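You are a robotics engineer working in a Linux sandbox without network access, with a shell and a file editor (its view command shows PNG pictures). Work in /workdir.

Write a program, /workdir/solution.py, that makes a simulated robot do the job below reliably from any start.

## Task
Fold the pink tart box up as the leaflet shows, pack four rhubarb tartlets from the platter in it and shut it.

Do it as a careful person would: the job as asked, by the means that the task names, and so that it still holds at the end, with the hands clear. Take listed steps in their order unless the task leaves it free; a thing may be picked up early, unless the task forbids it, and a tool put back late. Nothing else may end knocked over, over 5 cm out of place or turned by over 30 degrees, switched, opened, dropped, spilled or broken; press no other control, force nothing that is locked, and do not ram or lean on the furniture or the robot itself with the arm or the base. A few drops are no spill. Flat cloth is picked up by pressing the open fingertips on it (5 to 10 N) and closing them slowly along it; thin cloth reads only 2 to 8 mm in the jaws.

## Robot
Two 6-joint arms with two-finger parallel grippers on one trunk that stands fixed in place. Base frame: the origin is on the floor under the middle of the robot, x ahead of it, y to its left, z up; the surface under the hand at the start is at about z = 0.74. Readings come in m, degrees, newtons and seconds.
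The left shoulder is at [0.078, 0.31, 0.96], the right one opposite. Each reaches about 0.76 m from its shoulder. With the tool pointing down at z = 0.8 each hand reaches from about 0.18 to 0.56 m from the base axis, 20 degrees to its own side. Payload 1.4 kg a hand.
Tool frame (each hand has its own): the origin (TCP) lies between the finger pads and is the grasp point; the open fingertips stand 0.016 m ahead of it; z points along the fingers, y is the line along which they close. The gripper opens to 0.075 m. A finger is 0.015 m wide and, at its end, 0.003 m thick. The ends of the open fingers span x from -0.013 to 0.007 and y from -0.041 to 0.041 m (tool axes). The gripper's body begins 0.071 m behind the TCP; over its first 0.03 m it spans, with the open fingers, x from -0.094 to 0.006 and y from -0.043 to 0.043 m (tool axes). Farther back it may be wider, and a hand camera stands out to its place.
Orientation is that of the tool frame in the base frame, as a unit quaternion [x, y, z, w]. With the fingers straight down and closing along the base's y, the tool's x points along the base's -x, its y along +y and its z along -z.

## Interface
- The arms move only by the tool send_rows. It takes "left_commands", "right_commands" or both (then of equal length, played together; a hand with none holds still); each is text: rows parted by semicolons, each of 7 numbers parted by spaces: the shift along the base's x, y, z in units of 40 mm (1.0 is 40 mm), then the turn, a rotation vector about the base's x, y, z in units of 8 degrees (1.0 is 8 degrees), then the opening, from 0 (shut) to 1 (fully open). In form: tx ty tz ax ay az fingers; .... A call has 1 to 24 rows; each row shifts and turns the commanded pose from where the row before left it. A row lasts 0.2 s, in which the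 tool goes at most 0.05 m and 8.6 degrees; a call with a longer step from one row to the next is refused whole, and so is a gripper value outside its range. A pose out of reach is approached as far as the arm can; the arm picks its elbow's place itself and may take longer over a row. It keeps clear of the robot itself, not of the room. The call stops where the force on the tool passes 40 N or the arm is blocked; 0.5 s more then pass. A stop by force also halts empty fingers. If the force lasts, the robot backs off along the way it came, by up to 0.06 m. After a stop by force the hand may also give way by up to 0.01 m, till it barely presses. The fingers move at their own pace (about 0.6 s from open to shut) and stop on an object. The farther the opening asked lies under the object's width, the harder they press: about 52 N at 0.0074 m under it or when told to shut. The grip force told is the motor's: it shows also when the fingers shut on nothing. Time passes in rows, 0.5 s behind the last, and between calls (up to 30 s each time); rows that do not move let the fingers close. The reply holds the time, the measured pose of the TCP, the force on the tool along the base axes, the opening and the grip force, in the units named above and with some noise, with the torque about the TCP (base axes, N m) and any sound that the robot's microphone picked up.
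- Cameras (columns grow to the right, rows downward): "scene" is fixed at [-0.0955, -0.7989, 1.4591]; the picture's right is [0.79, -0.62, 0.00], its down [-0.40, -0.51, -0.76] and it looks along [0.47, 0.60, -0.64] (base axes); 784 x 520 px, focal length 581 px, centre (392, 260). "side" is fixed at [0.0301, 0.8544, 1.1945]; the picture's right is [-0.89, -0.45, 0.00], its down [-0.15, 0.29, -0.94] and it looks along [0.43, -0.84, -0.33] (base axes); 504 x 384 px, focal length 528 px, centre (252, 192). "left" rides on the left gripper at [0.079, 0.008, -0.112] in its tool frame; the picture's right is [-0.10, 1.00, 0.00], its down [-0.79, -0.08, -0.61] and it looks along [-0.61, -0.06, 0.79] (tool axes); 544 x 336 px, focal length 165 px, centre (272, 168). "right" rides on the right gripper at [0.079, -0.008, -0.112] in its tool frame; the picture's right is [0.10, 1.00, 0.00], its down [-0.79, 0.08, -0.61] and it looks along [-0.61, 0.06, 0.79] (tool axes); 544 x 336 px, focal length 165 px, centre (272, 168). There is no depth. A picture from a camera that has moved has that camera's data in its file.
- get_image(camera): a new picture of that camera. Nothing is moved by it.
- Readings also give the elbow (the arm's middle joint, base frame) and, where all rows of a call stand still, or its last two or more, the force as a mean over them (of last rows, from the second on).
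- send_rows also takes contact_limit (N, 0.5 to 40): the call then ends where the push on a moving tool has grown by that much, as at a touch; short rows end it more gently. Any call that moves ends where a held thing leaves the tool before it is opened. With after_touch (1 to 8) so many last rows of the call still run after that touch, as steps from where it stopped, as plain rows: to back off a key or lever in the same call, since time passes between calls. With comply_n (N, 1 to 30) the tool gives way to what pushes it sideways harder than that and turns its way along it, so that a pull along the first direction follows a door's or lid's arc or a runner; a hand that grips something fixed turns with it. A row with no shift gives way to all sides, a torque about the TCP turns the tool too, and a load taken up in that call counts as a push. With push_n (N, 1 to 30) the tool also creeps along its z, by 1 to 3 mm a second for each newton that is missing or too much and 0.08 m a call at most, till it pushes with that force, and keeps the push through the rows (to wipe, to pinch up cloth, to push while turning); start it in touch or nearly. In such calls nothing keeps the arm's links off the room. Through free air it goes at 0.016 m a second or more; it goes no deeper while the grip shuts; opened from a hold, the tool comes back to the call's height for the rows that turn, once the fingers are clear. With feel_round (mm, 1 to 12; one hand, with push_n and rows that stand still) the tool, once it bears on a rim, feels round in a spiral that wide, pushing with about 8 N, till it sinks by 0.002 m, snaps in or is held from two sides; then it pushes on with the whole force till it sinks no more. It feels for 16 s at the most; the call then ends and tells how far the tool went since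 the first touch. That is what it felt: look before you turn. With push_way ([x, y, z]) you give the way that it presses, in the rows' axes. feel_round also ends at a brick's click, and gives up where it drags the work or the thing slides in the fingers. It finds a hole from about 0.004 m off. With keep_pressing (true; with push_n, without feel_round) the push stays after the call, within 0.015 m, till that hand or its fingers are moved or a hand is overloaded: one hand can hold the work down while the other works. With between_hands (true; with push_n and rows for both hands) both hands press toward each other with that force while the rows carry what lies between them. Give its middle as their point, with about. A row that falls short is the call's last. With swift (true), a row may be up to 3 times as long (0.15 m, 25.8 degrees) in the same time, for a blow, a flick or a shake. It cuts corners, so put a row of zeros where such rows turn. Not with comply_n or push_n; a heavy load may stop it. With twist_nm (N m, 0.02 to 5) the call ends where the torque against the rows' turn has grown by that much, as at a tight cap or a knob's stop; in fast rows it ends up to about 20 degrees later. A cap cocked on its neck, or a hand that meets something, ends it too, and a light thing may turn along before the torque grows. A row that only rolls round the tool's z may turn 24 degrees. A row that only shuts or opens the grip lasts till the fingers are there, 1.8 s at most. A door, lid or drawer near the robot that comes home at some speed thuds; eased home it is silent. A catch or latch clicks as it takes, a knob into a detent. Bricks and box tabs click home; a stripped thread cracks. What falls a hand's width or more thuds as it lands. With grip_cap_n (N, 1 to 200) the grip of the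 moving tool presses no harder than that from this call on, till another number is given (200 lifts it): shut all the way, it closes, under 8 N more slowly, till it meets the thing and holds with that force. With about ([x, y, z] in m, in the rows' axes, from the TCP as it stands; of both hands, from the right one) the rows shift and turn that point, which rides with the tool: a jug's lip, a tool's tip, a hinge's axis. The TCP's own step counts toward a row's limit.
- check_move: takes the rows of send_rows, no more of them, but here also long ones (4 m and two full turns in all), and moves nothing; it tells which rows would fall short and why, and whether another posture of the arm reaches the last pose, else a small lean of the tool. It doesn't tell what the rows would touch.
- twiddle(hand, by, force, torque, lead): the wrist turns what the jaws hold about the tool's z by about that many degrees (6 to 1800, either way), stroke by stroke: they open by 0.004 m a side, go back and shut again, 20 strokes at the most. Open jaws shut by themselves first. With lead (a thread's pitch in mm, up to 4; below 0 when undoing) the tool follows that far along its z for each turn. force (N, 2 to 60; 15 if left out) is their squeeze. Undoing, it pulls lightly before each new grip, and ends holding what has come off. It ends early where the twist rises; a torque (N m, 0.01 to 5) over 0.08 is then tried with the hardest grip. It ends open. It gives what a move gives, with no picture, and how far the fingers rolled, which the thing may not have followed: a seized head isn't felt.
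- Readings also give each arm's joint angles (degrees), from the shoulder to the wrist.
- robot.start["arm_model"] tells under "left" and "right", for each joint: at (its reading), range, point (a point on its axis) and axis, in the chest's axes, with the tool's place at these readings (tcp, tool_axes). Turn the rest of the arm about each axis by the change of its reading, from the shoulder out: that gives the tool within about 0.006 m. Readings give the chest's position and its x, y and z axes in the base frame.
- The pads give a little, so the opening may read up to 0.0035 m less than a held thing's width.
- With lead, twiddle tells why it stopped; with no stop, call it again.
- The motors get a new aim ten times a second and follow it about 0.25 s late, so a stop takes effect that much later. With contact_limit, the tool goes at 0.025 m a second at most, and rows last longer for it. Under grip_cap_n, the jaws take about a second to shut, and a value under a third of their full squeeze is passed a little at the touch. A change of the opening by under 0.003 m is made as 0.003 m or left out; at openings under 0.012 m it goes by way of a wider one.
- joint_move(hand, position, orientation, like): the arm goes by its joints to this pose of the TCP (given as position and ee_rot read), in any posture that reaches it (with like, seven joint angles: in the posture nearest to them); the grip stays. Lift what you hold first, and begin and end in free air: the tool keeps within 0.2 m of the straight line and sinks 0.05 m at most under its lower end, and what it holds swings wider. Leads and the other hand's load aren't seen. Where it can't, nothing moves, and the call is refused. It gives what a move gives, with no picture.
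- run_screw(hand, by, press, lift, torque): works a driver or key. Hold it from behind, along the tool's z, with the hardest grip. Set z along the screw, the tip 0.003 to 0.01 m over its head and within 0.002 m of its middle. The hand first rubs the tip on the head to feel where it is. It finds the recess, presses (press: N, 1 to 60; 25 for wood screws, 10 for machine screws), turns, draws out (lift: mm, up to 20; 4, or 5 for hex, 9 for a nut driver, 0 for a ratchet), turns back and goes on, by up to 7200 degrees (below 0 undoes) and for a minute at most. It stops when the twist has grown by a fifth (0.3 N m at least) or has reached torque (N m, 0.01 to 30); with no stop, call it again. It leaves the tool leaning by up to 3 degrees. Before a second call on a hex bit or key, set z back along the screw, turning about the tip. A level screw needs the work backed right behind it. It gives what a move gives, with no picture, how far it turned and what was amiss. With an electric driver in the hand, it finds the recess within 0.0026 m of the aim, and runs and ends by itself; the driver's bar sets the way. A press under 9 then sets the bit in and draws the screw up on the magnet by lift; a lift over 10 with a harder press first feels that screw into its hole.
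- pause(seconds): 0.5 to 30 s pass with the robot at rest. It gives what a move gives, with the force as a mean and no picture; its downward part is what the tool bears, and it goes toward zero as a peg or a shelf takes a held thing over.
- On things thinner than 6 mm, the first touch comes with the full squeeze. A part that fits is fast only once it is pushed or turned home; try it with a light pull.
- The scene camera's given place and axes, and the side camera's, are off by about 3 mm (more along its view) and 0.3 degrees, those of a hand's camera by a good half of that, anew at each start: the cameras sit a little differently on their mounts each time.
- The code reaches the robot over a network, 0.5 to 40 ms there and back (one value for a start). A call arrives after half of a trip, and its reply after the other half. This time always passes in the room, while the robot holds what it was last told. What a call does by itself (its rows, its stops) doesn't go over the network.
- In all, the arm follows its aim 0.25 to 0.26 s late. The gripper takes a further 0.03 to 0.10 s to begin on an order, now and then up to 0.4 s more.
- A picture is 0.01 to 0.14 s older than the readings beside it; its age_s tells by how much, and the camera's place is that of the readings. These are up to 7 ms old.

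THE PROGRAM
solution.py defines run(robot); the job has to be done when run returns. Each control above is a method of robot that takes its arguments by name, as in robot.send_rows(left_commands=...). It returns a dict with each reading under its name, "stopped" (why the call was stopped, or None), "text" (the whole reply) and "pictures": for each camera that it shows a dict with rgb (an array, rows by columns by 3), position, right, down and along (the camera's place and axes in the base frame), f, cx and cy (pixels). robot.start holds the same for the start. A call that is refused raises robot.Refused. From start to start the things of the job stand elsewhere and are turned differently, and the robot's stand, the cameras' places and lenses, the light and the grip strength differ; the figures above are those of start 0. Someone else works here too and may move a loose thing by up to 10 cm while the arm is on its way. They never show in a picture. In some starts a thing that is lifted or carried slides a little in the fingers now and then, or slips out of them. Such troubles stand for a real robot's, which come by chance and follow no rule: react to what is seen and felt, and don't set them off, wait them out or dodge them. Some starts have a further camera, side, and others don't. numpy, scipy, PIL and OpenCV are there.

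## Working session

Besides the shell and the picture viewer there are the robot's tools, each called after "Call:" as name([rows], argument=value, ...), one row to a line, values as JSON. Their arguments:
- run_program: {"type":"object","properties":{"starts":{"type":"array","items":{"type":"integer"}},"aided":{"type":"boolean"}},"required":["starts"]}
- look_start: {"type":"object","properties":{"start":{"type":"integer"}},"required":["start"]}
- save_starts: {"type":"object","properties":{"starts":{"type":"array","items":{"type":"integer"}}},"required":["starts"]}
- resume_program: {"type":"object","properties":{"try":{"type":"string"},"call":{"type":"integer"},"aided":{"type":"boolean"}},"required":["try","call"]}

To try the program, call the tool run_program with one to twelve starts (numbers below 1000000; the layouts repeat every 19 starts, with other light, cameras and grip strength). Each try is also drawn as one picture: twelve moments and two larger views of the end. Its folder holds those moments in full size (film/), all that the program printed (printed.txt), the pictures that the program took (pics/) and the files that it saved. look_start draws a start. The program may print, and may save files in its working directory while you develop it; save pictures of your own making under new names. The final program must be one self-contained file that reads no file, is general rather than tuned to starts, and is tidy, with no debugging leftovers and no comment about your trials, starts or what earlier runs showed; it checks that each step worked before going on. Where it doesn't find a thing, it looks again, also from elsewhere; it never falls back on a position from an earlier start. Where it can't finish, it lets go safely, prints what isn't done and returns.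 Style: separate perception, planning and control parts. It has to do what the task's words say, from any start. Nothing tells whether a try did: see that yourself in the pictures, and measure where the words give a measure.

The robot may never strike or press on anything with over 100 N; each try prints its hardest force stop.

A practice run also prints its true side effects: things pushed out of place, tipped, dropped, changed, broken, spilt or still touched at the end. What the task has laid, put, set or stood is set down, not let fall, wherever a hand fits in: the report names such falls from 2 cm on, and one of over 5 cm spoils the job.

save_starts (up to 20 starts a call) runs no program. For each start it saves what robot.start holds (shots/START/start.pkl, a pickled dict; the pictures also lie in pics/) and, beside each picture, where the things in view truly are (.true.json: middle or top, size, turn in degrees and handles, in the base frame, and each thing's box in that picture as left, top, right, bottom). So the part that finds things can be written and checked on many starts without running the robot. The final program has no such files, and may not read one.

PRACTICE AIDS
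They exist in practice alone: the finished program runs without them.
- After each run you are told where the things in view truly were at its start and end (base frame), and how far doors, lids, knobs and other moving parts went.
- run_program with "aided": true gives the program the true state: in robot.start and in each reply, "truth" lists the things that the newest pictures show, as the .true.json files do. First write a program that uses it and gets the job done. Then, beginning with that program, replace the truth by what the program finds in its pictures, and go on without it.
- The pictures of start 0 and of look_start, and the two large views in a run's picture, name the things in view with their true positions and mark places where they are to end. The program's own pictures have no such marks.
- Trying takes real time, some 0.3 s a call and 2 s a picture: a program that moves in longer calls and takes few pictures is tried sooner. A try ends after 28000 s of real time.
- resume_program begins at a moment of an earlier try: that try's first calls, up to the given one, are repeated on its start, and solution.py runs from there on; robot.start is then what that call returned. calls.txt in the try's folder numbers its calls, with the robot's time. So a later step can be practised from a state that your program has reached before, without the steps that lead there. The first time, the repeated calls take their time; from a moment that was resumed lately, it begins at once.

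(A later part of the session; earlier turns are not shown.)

Call:
run_program(starts=[0,3,5,7,14,18], aided=true)

```text
start 0: the program ran to its end; ended at 927 s after 461 calls; force stops 0; side effects: tartlet board was pushed out of place; picture: runs/087_start0/film.png
truly, at the start (base frame, m): pink tart box middle [0.414, -0.271, 0.741], turned 175.0 degrees; rhubarb tartlet middle [0.417, 0.175, 0.76], turned -40.0 degrees; pink tart box inside top [0.414, -0.273, 0.743], turned 175.0 degrees; rhubarb tartlet middle [0.463, 0.093, 0.76], turned -114.0 degrees; rhubarb tartlet middle [0.386, 0.05, 0.76], turned -151.0 degrees; rhubarb tartlet middle [0.34, 0.132, 0.76], turned -77.0 degrees; gift crate middle [0.495, 0.47, 0.76], turned -90.0 degrees; pink tart box right front ear middle [0.313, -0.144, 0.741], turned to -0.0 degrees (shut 90.0, open 0.0); pink tart box right side middle [0.303, -0.261, 0.741], turned to 0.0 degrees (shut 90.0, open 0.0); pink tart box front wall middle [0.424, -0.155, 0.741], turned to -0.0 degrees (shut 90.0, open 0.0); pink tart box wall top middle [0.427, -0.126, 0.741], turned to -0.0 degrees (shut 90.0, open 0.0); pink tart box inner wall middle [0.429, -0.098, 0.741], turned to 0.0 degrees (shut 90.0, open 0.0); pink tart box right back ear middle [0.293, -0.377, 0.741], turned to 0.0 degrees (shut 90.0, open 0.0); pink tart box back wall middle [0.404, -0.387, 0.741], turned to -0.0 degrees (shut 90.0, open 0.0); pink tart box left front ear middle [0.535, -0.164, 0.741], turned to -0.0 degrees (shut 90.0, open 0.0); pink tart box left side middle [0.525, -0.281, 0.741], turned to 0.0 degrees (shut 90.0, open 0.0)
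truly, at the end (base frame, m): pink tart box middle [0.391, 0.005, 0.741], turned 155.0 degrees; rhubarb tartlet middle [0.394, 0.25, 0.76], turned -5.0 degrees; pink tart box inside top [0.39, 0.003, 0.743], turned 155.0 degrees; rhubarb tartlet middle [0.478, 0.208, 0.76], turned -79.0 degrees; rhubarb tartlet middle [0.439, 0.129, 0.76], turned -116.0 degrees; rhubarb tartlet middle [0.355, 0.171, 0.76], turned -42.0 degrees; pink tart box lid flap middle [0.266, -0.263, 0.86], turned to 54.7 degrees (shut 90.0, open 0.0); pink tart box left lid wing middle [0.379, -0.22, 0.821], turned to 82.9 degrees (shut 90.0, open 0.0); pink tart box lid middle [0.3, -0.189, 0.802], turned to -0.8 degrees (shut 90.0, open 0.0); pink tart box right lid wing middle [0.226, -0.149, 0.821], turned to 83.0 degrees (shut 90.0, open 0.0); gift crate middle [0.495, 0.47, 0.76], turned -90.0 degrees; platter middle [0.417, 0.191, 0.744], turned 64.0 degrees; pink tart box back wall middle [0.343, -0.099, 0.753], turned to 26.8 degrees (shut 90.0, open 0.0); pink tart box left back ear middle [0.407, -0.1, 0.767], turned to 91.0 degrees (shut 90.0, open 0.0); pink tart box wall top middle [0.428, 0.085, 0.792], turned to 83.4 degrees (shut 90.0, open 0.0); pink tart box front wall middle [0.429, 0.088, 0.767], turned to 89.5 degrees (shut 90.0, open 0.0)
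truly, parts that move: pink tart box right front ear turns from 90 (shut) to 0 (open) degrees: -0 at the start, -1.4 to 153.1 on the way, 89.6 at the end; pink tart box right side turns from 90 (shut) to 0 (open) degrees: 0 at the start, 0 to 132.9 on the way, 88.8 at the end; pink tart box front wall turns from 90 (shut) to 0 (open) degrees: -0 at the start, -1 to 90.7 on the way, 89.5 at the end; pink tart box wall top turns from 90 (shut) to 0 (open) degrees: -0 at the start, -0 to 84.8 on the way, 83.4 at the end; pink tart box inner wall turns from 90 (shut) to 0 (open) degrees: 0 at the start, 0 to 134.5 on the way, 95.7 at the end; pink tart box right back ear turns from 90 (shut) to 0 (open) degrees: 0 at the start, -0.2 to 157.9 on the way, 90.7 at the end; pink tart box back wall turns from 90 (shut) to 0 (open) degrees: -0 at the start, -1.9 to 71.8 on the way, 26.8 at the end; pink tart box left front ear turns from 90 (shut) to 0 (open) degrees: -0 at the start, -0 to 156.2 on the way, 89.6 at the end
raising the back wall: something is in the way of the lid
looking again: the box is not seen clearly
raising the back wall: the box is not seen clearly
looking again: the box is not seen clearly
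raising the back wall: the box is not seen clearly
looking again: the box is not seen clearly
raising the back wall: the box is not seen clearly
looking again: the box is not seen clearly
raising the back wall: the box is not seen clearly
looking again: the box is not seen clearly
raising the back wall: the box is not seen clearly
looking again: the box is not seen clearly
UNFINISHED raising the back wall

start 3: the program ran to its end; ended at 955 s after 518 calls; force stops 1, the hardest at 40 N; side effects: none; picture: runs/087_start3/film.png
truly, at the start (base frame, m): pink tart box middle [0.439, -0.09, 0.741], turned 162.0 degrees; rhubarb tartlet middle [0.54, 0.211, 0.76], turned 65.0 degrees; pink tart box inside top [0.438, -0.092, 0.743], turned 162.0 degrees; rhubarb tartlet middle [0.668, 0.212, 0.76], turned -46.0 degrees; rhubarb tartlet middle [0.6, 0.147, 0.76], turned 28.0 degrees; rhubarb tartlet middle [0.608, 0.276, 0.76], turned -9.0 degrees; pink tart box right side middle [0.332, -0.056, 0.741], turned to -0.0 degrees (shut 90.0, open 0.0); pink tart box right back ear middle [0.297, -0.167, 0.741], turned to 0.0 degrees (shut 90.0, open 0.0); pink tart box right front ear middle [0.368, 0.056, 0.741], turned to -0.0 degrees (shut 90.0, open 0.0); pink tart box back wall middle [0.403, -0.201, 0.741], turned to -0.0 degrees (shut 90.0, open 0.0); pink tart box right lid wing middle [0.271, -0.28, 0.741], turned to 0.0 degrees (shut 90.0, open 0.0); pink tart box inner wall middle [0.491, 0.075, 0.741], turned to -0.0 degrees (shut 90.0, open 0.0); pink tart box wall top middle [0.483, 0.048, 0.741], turned to -0.0 degrees (shut 90.0, open 0.0); pink tart box front wall middle [0.474, 0.021, 0.741], turned to -0.0 degrees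 (shut 90.0, open 0.0); pink tart box lid middle [0.369, -0.307, 0.741], turned to -0.0 degrees (shut 90.0, open 0.0); platter middle [0.604, 0.211, 0.744], turned 134.0 degrees
truly, at the end (base frame, m): pink tart box middle [0.384, -0.183, 0.741], turned -173.0 degrees; rhubarb tartlet middle [0.54, 0.211, 0.76], turned 65.0 degrees; pink tart box inside top [0.384, -0.185, 0.743], turned -173.0 degrees; rhubarb tartlet middle [0.668, 0.212, 0.76], turned -46.0 degrees; rhubarb tartlet middle [0.6, 0.147, 0.76], turned 28.0 degrees; rhubarb tartlet middle [0.608, 0.276, 0.76], turned -9.0 degrees; pink tart box right lid wing middle [0.327, -0.407, 0.809], turned to 85.9 degrees (shut 90.0, open 0.0); pink tart box lid flap middle [0.42, -0.485, 0.84], turned to 60.7 degrees (shut 90.0, open 0.0); pink tart box lid middle [0.41, -0.401, 0.79], turned to -2.2 degrees (shut 90.0, open 0.0); pink tart box right back ear middle [0.336, -0.277, 0.767], turned to 90.9 degrees (shut 90.0, open 0.0); pink tart box left lid wing middle [0.492, -0.387, 0.809], turned to 87.6 degrees (shut 90.0, open 0.0); pink tart box back wall middle [0.398, -0.297, 0.751], turned to 22.2 degrees (shut 90.0, open 0.0); pink tart box right side middle [0.297, -0.193, 0.767], turned to 88.8 degrees (shut 90.0, open 0.0); pink tart box left back ear middle [0.453, -0.263, 0.767], turned to 91.2 degrees (shut 90.0, open 0.0); pink tart box left side middle [0.47, -0.173, 0.767], turned to 88.8 degrees (shut 90.0, open 0.0); pink tart box wall top middle [0.373, -0.095, 0.792], turned to 83.2 degrees (shut 90.0, open 0.0)
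truly, parts that move: pink tart box right side turns from 90 (shut) to 0 (open) degrees: -0 at the start, -0 to 131.9 on the way, 88.8 at the end; pink tart box right back ear turns from 90 (shut) to 0 (open) degrees: 0 at the start, -0.3 to 157.9 on the way, 90.9 at the end; pink tart box right front ear turns from 90 (shut) to 0 (open) degrees: -0 at the start, -0.6 to 156.3 on the way, 89.6 at the end; pink tart box back wall turns from 90 (shut) to 0 (open) degrees: -0 at the start, -1.9 to 65.3 on the way, 22.2 at the end; pink tart box right lid wing turns from 90 (shut) to 0 (open) degrees: 0 at the start, 0 to 149.6 on the way, 85.9 at the end; pink tart box inner wall turns from 90 (shut) to 0 (open) degrees: -0 at the start, -0.2 to 136.9 on the way, 96 at the end; pink tart box wall top turns from 90 (shut) to 0 (open) degrees: -0 at the start, -0 to 84 on the way, 83.2 at the end; pink tart box front wall turns from 90 (shut) to 0 (open) degrees: -0 at the start, -1 to 90.7 on the way, 89.5 at the end
folding the near panel: the squeeze was stopped
raising the back wall: the right arm was stopped
raising the back wall: the right arm was stopped
raising the back wall: the right arm was stopped
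raising the back wall: the right arm was stopped
backing off: it found no way there; nothing moved
raising the back wall: the right arm was stopped
raising the back wall: the right arm was stopped
UNFINISHED raising the back wall

start 5: the program ran to its end; ended at 1183 s after 668 calls; force stops 0; side effects: none; picture: runs/087_start5/film.png
truly, at the start (base frame, m): pink tart box middle [0.291, -0.227, 0.741], turned 149.0 degrees; rhubarb tartlet middle [0.31, 0.145, 0.76], turned -41.0 degrees; pink tart box inside top [0.291, -0.229, 0.743], turned 149.0 degrees; rhubarb tartlet middle [0.232, 0.104, 0.76], turned -78.0 degrees; rhubarb tartlet middle [0.354, 0.062, 0.76], turned -115.0 degrees; rhubarb tartlet middle [0.276, 0.021, 0.76], turned -152.0 degrees; platter middle [0.293, 0.083, 0.744], turned 28.0 degrees; pink tart box front wall middle [0.352, -0.127, 0.741], turned to -0.0 degrees (shut 90.0, open 0.0); pink tart box wall top middle [0.367, -0.103, 0.741], turned to -0.0 degrees (shut 90.0, open 0.0); pink tart box left front ear middle [0.448, -0.185, 0.741], turned to -0.0 degrees (shut 90.0, open 0.0); pink tart box left side middle [0.387, -0.285, 0.741], turned to -0.0 degrees (shut 90.0, open 0.0); pink tart box inner wall middle [0.382, -0.079, 0.741], turned to -0.0 degrees (shut 90.0, open 0.0); pink tart box right front ear middle [0.257, -0.069, 0.741], turned to 0.0 degrees (shut 90.0, open 0.0); pink tart box right side middle [0.196, -0.169, 0.741], turned to 0.0 degrees (shut 90.0, open 0.0); pink tart box back wall middle [0.231, -0.327, 0.741], turned to -0.0 degrees (shut 90.0, open 0.0); pink tart box left back ear middle [0.326, -0.384, 0.741], turned to 0.0 degrees (shut 90.0, open 0.0)
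truly, at the end (base frame, m): pink tart box middle [0.321, -0.085, 0.747], turned 170.0 degrees; rhubarb tartlet middle [0.343, -0.131, 0.758], turned -118.0 degrees; pink tart box inside top [0.321, -0.087, 0.748], turned 170.0 degrees; rhubarb tartlet middle [0.271, -0.119, 0.758], turned 30.0 degrees; rhubarb tartlet middle [0.359, -0.06, 0.762], turned 137.0 degrees; rhubarb tartlet middle [0.228, 0.112, 0.76], turned -81.0 degrees; pink tart box lid flap middle [0.266, -0.386, 0.834], turned to 61.3 degrees (shut 90.0, open 0.0); pink tart box left lid wing middle [0.366, -0.315, 0.806], turned to 81.2 degrees (shut 90.0, open 0.0); pink tart box lid middle [0.282, -0.302, 0.786], turned to -2.0 degrees (shut 90.0, open 0.0); pink tart box right lid wing middle [0.201, -0.285, 0.806], turned to 89.1 degrees (shut 90.0, open 0.0); pink tart box back wall middle [0.301, -0.198, 0.75], turned to 23.9 degrees (shut 90.0, open 0.0); pink tart box left back ear middle [0.363, -0.184, 0.767], turned to 91.0 degrees (shut 90.0, open 0.0); pink tart box right back ear middle [0.247, -0.163, 0.767], turned to 88.9 degrees (shut 90.0, open 0.0); gift crate middle [0.495, 0.47, 0.76], turned -90.0 degrees; pink tart box left side middle [0.407, -0.102, 0.772], turned to 89.0 degrees (shut 90.0, open 0.0); pink tart box right side middle [0.235, -0.071, 0.772], turned to 88.7 degrees (shut 90.0, open 0.0)
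truly, parts that move: pink tart box front wall turns from 90 (shut) to 0 (open) degrees: -0 at the start, -1.9 to 90.9 on the way, 89.5 at the end; pink tart box wall top turns from 90 (shut) to 0 (open) degrees: -0 at the start, -1.3 to 80.8 on the way, 80.6 at the end; pink tart box left front ear turns from 90 (shut) to 0 (open) degrees: -0 at the start, -0.1 to 156.9 on the way, 89.6 at the end; pink tart box left side turns from 90 (shut) to 0 (open) degrees: -0 at the start, -0 to 134.2 on the way, 89 at the end; pink tart box inner wall turns from 90 (shut) to 0 (open) degrees: -0 at the start, -0.4 to 135.3 on the way, 98.4 at the end; pink tart box right front ear turns from 90 (shut) to 0 (open) degrees: 0 at the start, -0.1 to 158 on the way, 89.6 at the end; pink tart box right side turns from 90 (shut) to 0 (open) degrees: 0 at the start, 0 to 132.4 on the way, 88.7 at the end; pink tart box back wall turns from 90 (shut) to 0 (open) degrees: -0 at the start, -1.6 to 81.4 on the way, 23.9 at the end
folding the inner panel: the jaws are empty
raising the back wall: something is in the way of the lid
looking again: the right arm was stopped
raising the back wall: the box has been moved
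looking again: the box is not seen clearly
packing tartlet 1: the tartlet is not in its place
packing tartlet 1: the tartlet is not in its place
packing tartlet 4: there is no place on the table where the hands can do it
packing tartlet 4: there is no place on the table where the hands can do it
packing tartlet 4: there is no place on the table where the hands can do it
packing tartlet 4: there is no place on the table where the hands can do it
packing tartlet 4: there is no place on the table where the hands can do it
packing tartlet 4: there is no place on the table where the hands can do it
UNFINISHED packing tartlet 4

start 7: the program ran to its end; ended at 1192 s after 633 calls; force stops 0; side effects: none; picture: runs/087_start7/film.png
truly, at the start (base frame, m): pink tart box middle [0.492, -0.125, 0.741], turned -160.0 degrees; rhubarb tartlet middle [0.46, 0.275, 0.76], turned -1.0 degrees; pink tart box inside top [0.492, -0.127, 0.743], turned -160.0 degrees; rhubarb tartlet middle [0.529, 0.22, 0.76], turned -38.0 degrees; rhubarb tartlet middle [0.471, 0.147, 0.76], turned 36.0 degrees; rhubarb tartlet middle [0.402, 0.201, 0.76], turned 73.0 degrees; pink tart box right front ear middle [0.347, -0.053, 0.741], turned to -0.0 degrees (shut 90.0, open 0.0); pink tart box right side middle [0.387, -0.163, 0.741], turned to 0.0 degrees (shut 90.0, open 0.0); pink tart box front wall middle [0.452, -0.015, 0.741], turned to -0.0 degrees (shut 90.0, open 0.0); platter middle [0.466, 0.211, 0.744], turned 142.0 degrees; pink tart box wall top middle [0.442, 0.011, 0.741], turned to -0.0 degrees (shut 90.0, open 0.0); pink tart box inner wall middle [0.433, 0.038, 0.741], turned to -0.0 degrees (shut 90.0, open 0.0); pink tart box right back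 ear middle [0.427, -0.272, 0.741], turned to 0.0 degrees (shut 90.0, open 0.0); pink tart box back wall middle [0.532, -0.235, 0.741], turned to -0.0 degrees (shut 90.0, open 0.0); pink tart box left front ear middle [0.557, 0.023, 0.741], turned to -0.0 degrees (shut 90.0, open 0.0); pink tart box left side middle [0.597, -0.087, 0.741], turned to 0.0 degrees (shut 90.0, open 0.0)
truly, at the end (base frame, m): pink tart box middle [0.369, -0.17, 0.741], turned -162.0 degrees; pink tart box inside top [0.369, -0.171, 0.743], turned -162.0 degrees; pink tart box right back ear middle [0.34, -0.271, 0.767], turned to 91.0 degrees (shut 90.0, open 0.0); pink tart box back wall middle [0.397, -0.257, 0.767], turned to 88.5 degrees (shut 90.0, open 0.0); pink tart box right lid wing middle [0.292, -0.199, 0.769], turned to 90.7 degrees (shut 90.0, open 0.0); pink tart box right side middle [0.286, -0.197, 0.767], turned to 89.6 degrees (shut 90.0, open 0.0); pink tart box lid middle [0.37, -0.176, 0.788], turned to 93.7 degrees (shut 90.0, open 0.0); platter middle [0.466, 0.211, 0.744], turned 142.0 degrees; pink tart box left lid wing middle [0.448, -0.148, 0.769], turned to 88.3 degrees (shut 90.0, open 0.0); pink tart box wall top middle [0.341, -0.086, 0.792], turned to 81.1 degrees (shut 90.0, open 0.0); pink tart box left side middle [0.451, -0.143, 0.767], turned to 89.6 degrees (shut 90.0, open 0.0); pink tart box lid flap middle [0.344, -0.093, 0.764], turned to 86.3 degrees (shut 90.0, open 0.0); pink tart box inner wall middle [0.342, -0.089, 0.768], turned to 97.9 degrees (shut 90.0, open 0.0); pink tart box front wall middle [0.34, -0.082, 0.767], turned to 89.5 degrees (shut 90.0, open 0.0); gift crate middle [0.595, 0.62, 0.76], turned -90.0 degrees
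truly, parts that move: pink tart box right front ear turns from 90 (shut) to 0 (open) degrees: -0 at the start, -0.8 to 158.2 on the way, 89.7 at the end; pink tart box right side turns from 90 (shut) to 0 (open) degrees: 0 at the start, 0 to 134.2 on the way, 89.6 at the end; pink tart box front wall turns from 90 (shut) to 0 (open) degrees: -0 at the start, -1 to 90.7 on the way, 89.5 at the end; pink tart box wall top turns from 90 (shut) to 0 (open) degrees: -0 at the start, -2 to 81.6 on the way, 81.1 at the end; pink tart box inner wall turns from 90 (shut) to 0 (open) degrees: -0 at the start, -0.2 to 138.4 on the way, 97.9 at the end; pink tart box right back ear turns from 90 (shut) to 0 (open) degrees: 0 at the start, -0.1 to 156.9 on the way, 91 at the end; pink tart box back wall turns from 90 (shut) to 0 (open) degrees: -0 at the start, -1.8 to 90.5 on the way, 88.5 at the end; pink tart box left front ear turns from 90 (shut) to 0 (open) degrees: -0 at the start, -0.8 to 143.6 on the way, 89.6 at the end
raising the back wall: the right arm was stopped
raising the back wall: the right arm was stopped
raising the back wall: the right arm was stopped
raising the back wall: the right arm was stopped
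raising the back wall: the right arm was stopped
DONE shut

start 14: the program ran to its end; ended at 1032 s after 579 calls; force stops 0; side effects: tartlet broken; tartlet broken; picture: runs/087_start14/film.png
truly, at the start (base frame, m): pink tart box middle [0.362, -0.175, 0.741], turned 149.0 degrees; rhubarb tartlet middle [0.434, 0.24, 0.76], turned 11.0 degrees; pink tart box inside top [0.361, -0.176, 0.743], turned 149.0 degrees; rhubarb tartlet middle [0.526, 0.224, 0.76], turned -63.0 degrees; rhubarb tartlet middle [0.511, 0.137, 0.76], turned -100.0 degrees; rhubarb tartlet middle [0.419, 0.154, 0.76], turned -26.0 degrees; pink tart box right side middle [0.266, -0.118, 0.741], turned to 0.0 degrees (shut 90.0, open 0.0); pink tart box right front ear middle [0.326, -0.017, 0.741], turned to -0.0 degrees (shut 90.0, open 0.0); pink tart box front wall middle [0.422, -0.074, 0.741], turned to -0.0 degrees (shut 90.0, open 0.0); pink tart box wall top middle [0.436, -0.05, 0.741], turned to -0.0 degrees (shut 90.0, open 0.0); platter middle [0.472, 0.189, 0.744], turned 80.0 degrees; pink tart box inner wall middle [0.45, -0.026, 0.741], turned to 0.0 degrees (shut 90.0, open 0.0); pink tart box right back ear middle [0.207, -0.218, 0.741], turned to 0.0 degrees (shut 90.0, open 0.0); pink tart box back wall middle [0.303, -0.275, 0.741], turned to -0.0 degrees (shut 90.0, open 0.0); pink tart box left side middle [0.458, -0.232, 0.741], turned to -0.0 degrees (shut 90.0, open 0.0); pink tart box left front ear middle [0.518, -0.13, 0.741], turned to -0.0 degrees (shut 90.0, open 0.0)
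truly, at the end (base frame, m): pink tart box middle [0.384, -0.179, 0.741], turned -168.0 degrees; rhubarb tartlet middle [0.409, -0.233, 0.752], turned -55.0 degrees; pink tart box inside top [0.384, -0.181, 0.743], turned -168.0 degrees; rhubarb tartlet middle [0.355, -0.224, 0.755], turned -101.0 degrees; rhubarb tartlet middle [0.44, -0.206, 0.764], turned -18.0 degrees; rhubarb tartlet middle [0.45, -0.213, 0.788], turned -37.0 degrees; pink tart box right lid wing middle [0.342, -0.385, 0.84], turned to 89.4 degrees (shut 90.0, open 0.0); pink tart box lid flap middle [0.438, -0.442, 0.893], turned to 62.1 degrees (shut 90.0, open 0.0); pink tart box lid middle [0.425, -0.377, 0.822], turned to -0.7 degrees (shut 90.0, open 0.0); pink tart box right back ear middle [0.344, -0.277, 0.767], turned to 90.1 degrees (shut 90.0, open 0.0); pink tart box left lid wing middle [0.503, -0.352, 0.84], turned to 90.3 degrees (shut 90.0, open 0.0); pink tart box back wall middle [0.407, -0.288, 0.757], turned to 36.6 degrees (shut 90.0, open 0.0); pink tart box right side middle [0.299, -0.196, 0.767], turned to 88.7 degrees (shut 90.0, open 0.0); pink tart box left back ear middle [0.46, -0.253, 0.767], turned to 91.0 degrees (shut 90.0, open 0.0); platter middle [0.472, 0.189, 0.744], turned 80.0 degrees; pink tart box left side middle [0.469, -0.161, 0.767], turned to 88.6 degrees (shut 90.0, open 0.0)
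truly, parts that move: pink tart box right side turns from 90 (shut) to 0 (open) degrees: 0 at the start, 0 to 132.2 on the way, 88.7 at the end; pink tart box right front ear turns from 90 (shut) to 0 (open) degrees: -0 at the start, -0.5 to 159.1 on the way, 89.6 at the end; pink tart box front wall turns from 90 (shut) to 0 (open) degrees: -0 at the start, -2.2 to 90.7 on the way, 89.5 at the end; pink tart box wall top turns from 90 (shut) to 0 (open) degrees: -0 at the start, -0.1 to 79.8 on the way, 79.6 at the end; pink tart box inner wall turns from 90 (shut) to 0 (open) degrees: 0 at the start, 0 to 139.4 on the way, 99.4 at the end; pink tart box right back ear turns from 90 (shut) to 0 (open) degrees: 0 at the start, 0 to 158.3 on the way, 90.1 at the end; pink tart box back wall turns from 90 (shut) to 0 (open) degrees: -0 at the start, -1.2 to 90.5 on the way, 36.6 at the end; pink tart box left side turns from 90 (shut) to 0 (open) degrees: -0 at the start, -0 to 132.2 on the way, 88.6 at the end
packing tartlet 2: the tartlet is not in its place
packing tartlet 2: the tartlet is not in its place
packing tartlet 2: the tartlet is not where it was
packing tartlet 2: the tartlet is not in its place
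UNFINISHED packing tartlet 2

start 18: the program ran to its end; ended at 977 s after 523 calls; force stops 1, the hardest at 40 N; side effects: none; picture: runs/087_start18/film.png
truly, at the start (base frame, m): pink tart box middle [0.425, -0.121, 0.741], turned 173.0 degrees; rhubarb tartlet middle [0.453, 0.21, 0.76], turned 46.0 degrees; pink tart box inside top [0.425, -0.123, 0.743], turned 173.0 degrees; rhubarb tartlet middle [0.376, 0.252, 0.76], turned 83.0 degrees; rhubarb tartlet middle [0.421, 0.334, 0.76], turned 9.0 degrees; rhubarb tartlet middle [0.498, 0.293, 0.76], turned -28.0 degrees; pink tart box right front ear middle [0.329, 0.009, 0.741], turned to -0.0 degrees (shut 90.0, open 0.0); pink tart box right side middle [0.314, -0.108, 0.741], turned to 0.0 degrees (shut 90.0, open 0.0); pink tart box front wall middle [0.439, -0.005, 0.741], turned to -0.0 degrees (shut 90.0, open 0.0); pink tart box wall top middle [0.443, 0.023, 0.741], turned to -0.0 degrees (shut 90.0, open 0.0); pink tart box inner wall middle [0.446, 0.05, 0.741], turned to 0.0 degrees (shut 90.0, open 0.0); pink tart box right back ear middle [0.3, -0.223, 0.741], turned to 0.0 degrees (shut 90.0, open 0.0); platter middle [0.437, 0.272, 0.744], turned 152.0 degrees; pink tart box back wall middle [0.411, -0.237, 0.741], turned to -0.0 degrees (shut 90.0, open 0.0); pink tart box left front ear middle [0.55, -0.018, 0.741], turned to -0.0 degrees (shut 90.0, open 0.0); pink tart box left side middle [0.536, -0.135, 0.741], turned to 0.0 degrees (shut 90.0, open 0.0)
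truly, at the end (base frame, m): pink tart box middle [0.384, -0.187, 0.741], turned -178.0 degrees; rhubarb tartlet middle [0.453, 0.21, 0.76], turned 46.0 degrees; pink tart box inside top [0.384, -0.188, 0.743], turned -178.0 degrees; rhubarb tartlet middle [0.376, 0.252, 0.76], turned 83.0 degrees; rhubarb tartlet middle [0.421, 0.334, 0.76], turned 9.0 degrees; rhubarb tartlet middle [0.498, 0.293, 0.76], turned -28.0 degrees; pink tart box right lid wing middle [0.307, -0.404, 0.811], turned to 83.1 degrees (shut 90.0, open 0.0); pink tart box lid flap middle [0.394, -0.489, 0.842], turned to 61.9 degrees (shut 90.0, open 0.0); pink tart box lid middle [0.391, -0.405, 0.791], turned to -1.5 degrees (shut 90.0, open 0.0); pink tart box right back ear middle [0.328, -0.276, 0.767], turned to 90.8 degrees (shut 90.0, open 0.0); pink tart box left lid wing middle [0.474, -0.399, 0.811], turned to 87.9 degrees (shut 90.0, open 0.0); pink tart box back wall middle [0.388, -0.301, 0.751], turned to 22.3 degrees (shut 90.0, open 0.0); pink tart box right side middle [0.297, -0.19, 0.767], turned to 88.6 degrees (shut 90.0, open 0.0); pink tart box left back ear middle [0.446, -0.272, 0.767], turned to 91.4 degrees (shut 90.0, open 0.0); platter middle [0.437, 0.272, 0.744], turned 152.0 degrees; pink tart box left side middle [0.471, -0.184, 0.767], turned to 88.7 degrees (shut 90.0, open 0.0)
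truly, parts that move: pink tart box right front ear turns from 90 (shut) to 0 (open) degrees: -0 at the start, -0.8 to 158.7 on the way, 89.6 at the end; pink tart box right side turns from 90 (shut) to 0 (open) degrees: 0 at the start, 0 to 134.2 on the way, 88.6 at the end; pink tart box front wall turns from 90 (shut) to 0 (open) degrees: -0 at the start, -1.3 to 90.6 on the way, 89.5 at the end; pink tart box wall top turns from 90 (shut) to 0 (open) degrees: -0 at the start, -1.6 to 81.1 on the way, 80.9 at the end; pink tart box inner wall turns from 90 (shut) to 0 (open) degrees: 0 at the start, -0.4 to 135.6 on the way, 98.1 at the end; pink tart box right back ear turns from 90 (shut) to 0 (open) degrees: 0 at the start, -0.6 to 157.6 on the way, 90.8 at the end; pink tart box back wall turns from 90 (shut) to 0 (open) degrees: -0 at the start, -1.8 to 65.3 on the way, 22.3 at the end; pink tart box left front ear turns from 90 (shut) to 0 (open) degrees: -0 at the start, -0.4 to 144 on the way, 89.6 at the end
raising the back wall: the right arm was stopped
raising the back wall: the right arm was stopped
raising the back wall: the right arm was stopped
raising the back wall: the right arm was stopped
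raising the back wall: the right arm was stopped
raising the back wall: the right arm was stopped
UNFINISHED raising the back wall
```

```bash
cd /workdir && wc -l src/*.py exp/dev.py && ls runs | tail -20
```

```text
    89 src/a_geometry.py
   133 src/b_arm.py
   101 src/c_box.py
    74 src/d_vision.py
   112 src/d_vision2.py
   184 src/d_vision3.py
    57 src/d_vision4.py
    62 src/d_vision5.py
   106 src/d_vision6.py
   278 src/e_plan.py
   340 src/e_plan2.py
   238 src/f_control.py
   225 src/g_moves.py
   206 src/h_folds.py
   242 src/i_job.py
   131 exp/dev.py
  2578 total
075_start16
076_start16
077_start16
078_start16
079_start16
080_start16
081_start16
082_start16
083_start16
084_start16
085_start16
086_start12
086_start5
086_start7
087_start0
087_start14
087_start18
087_start3
087_start5
087_start7
```

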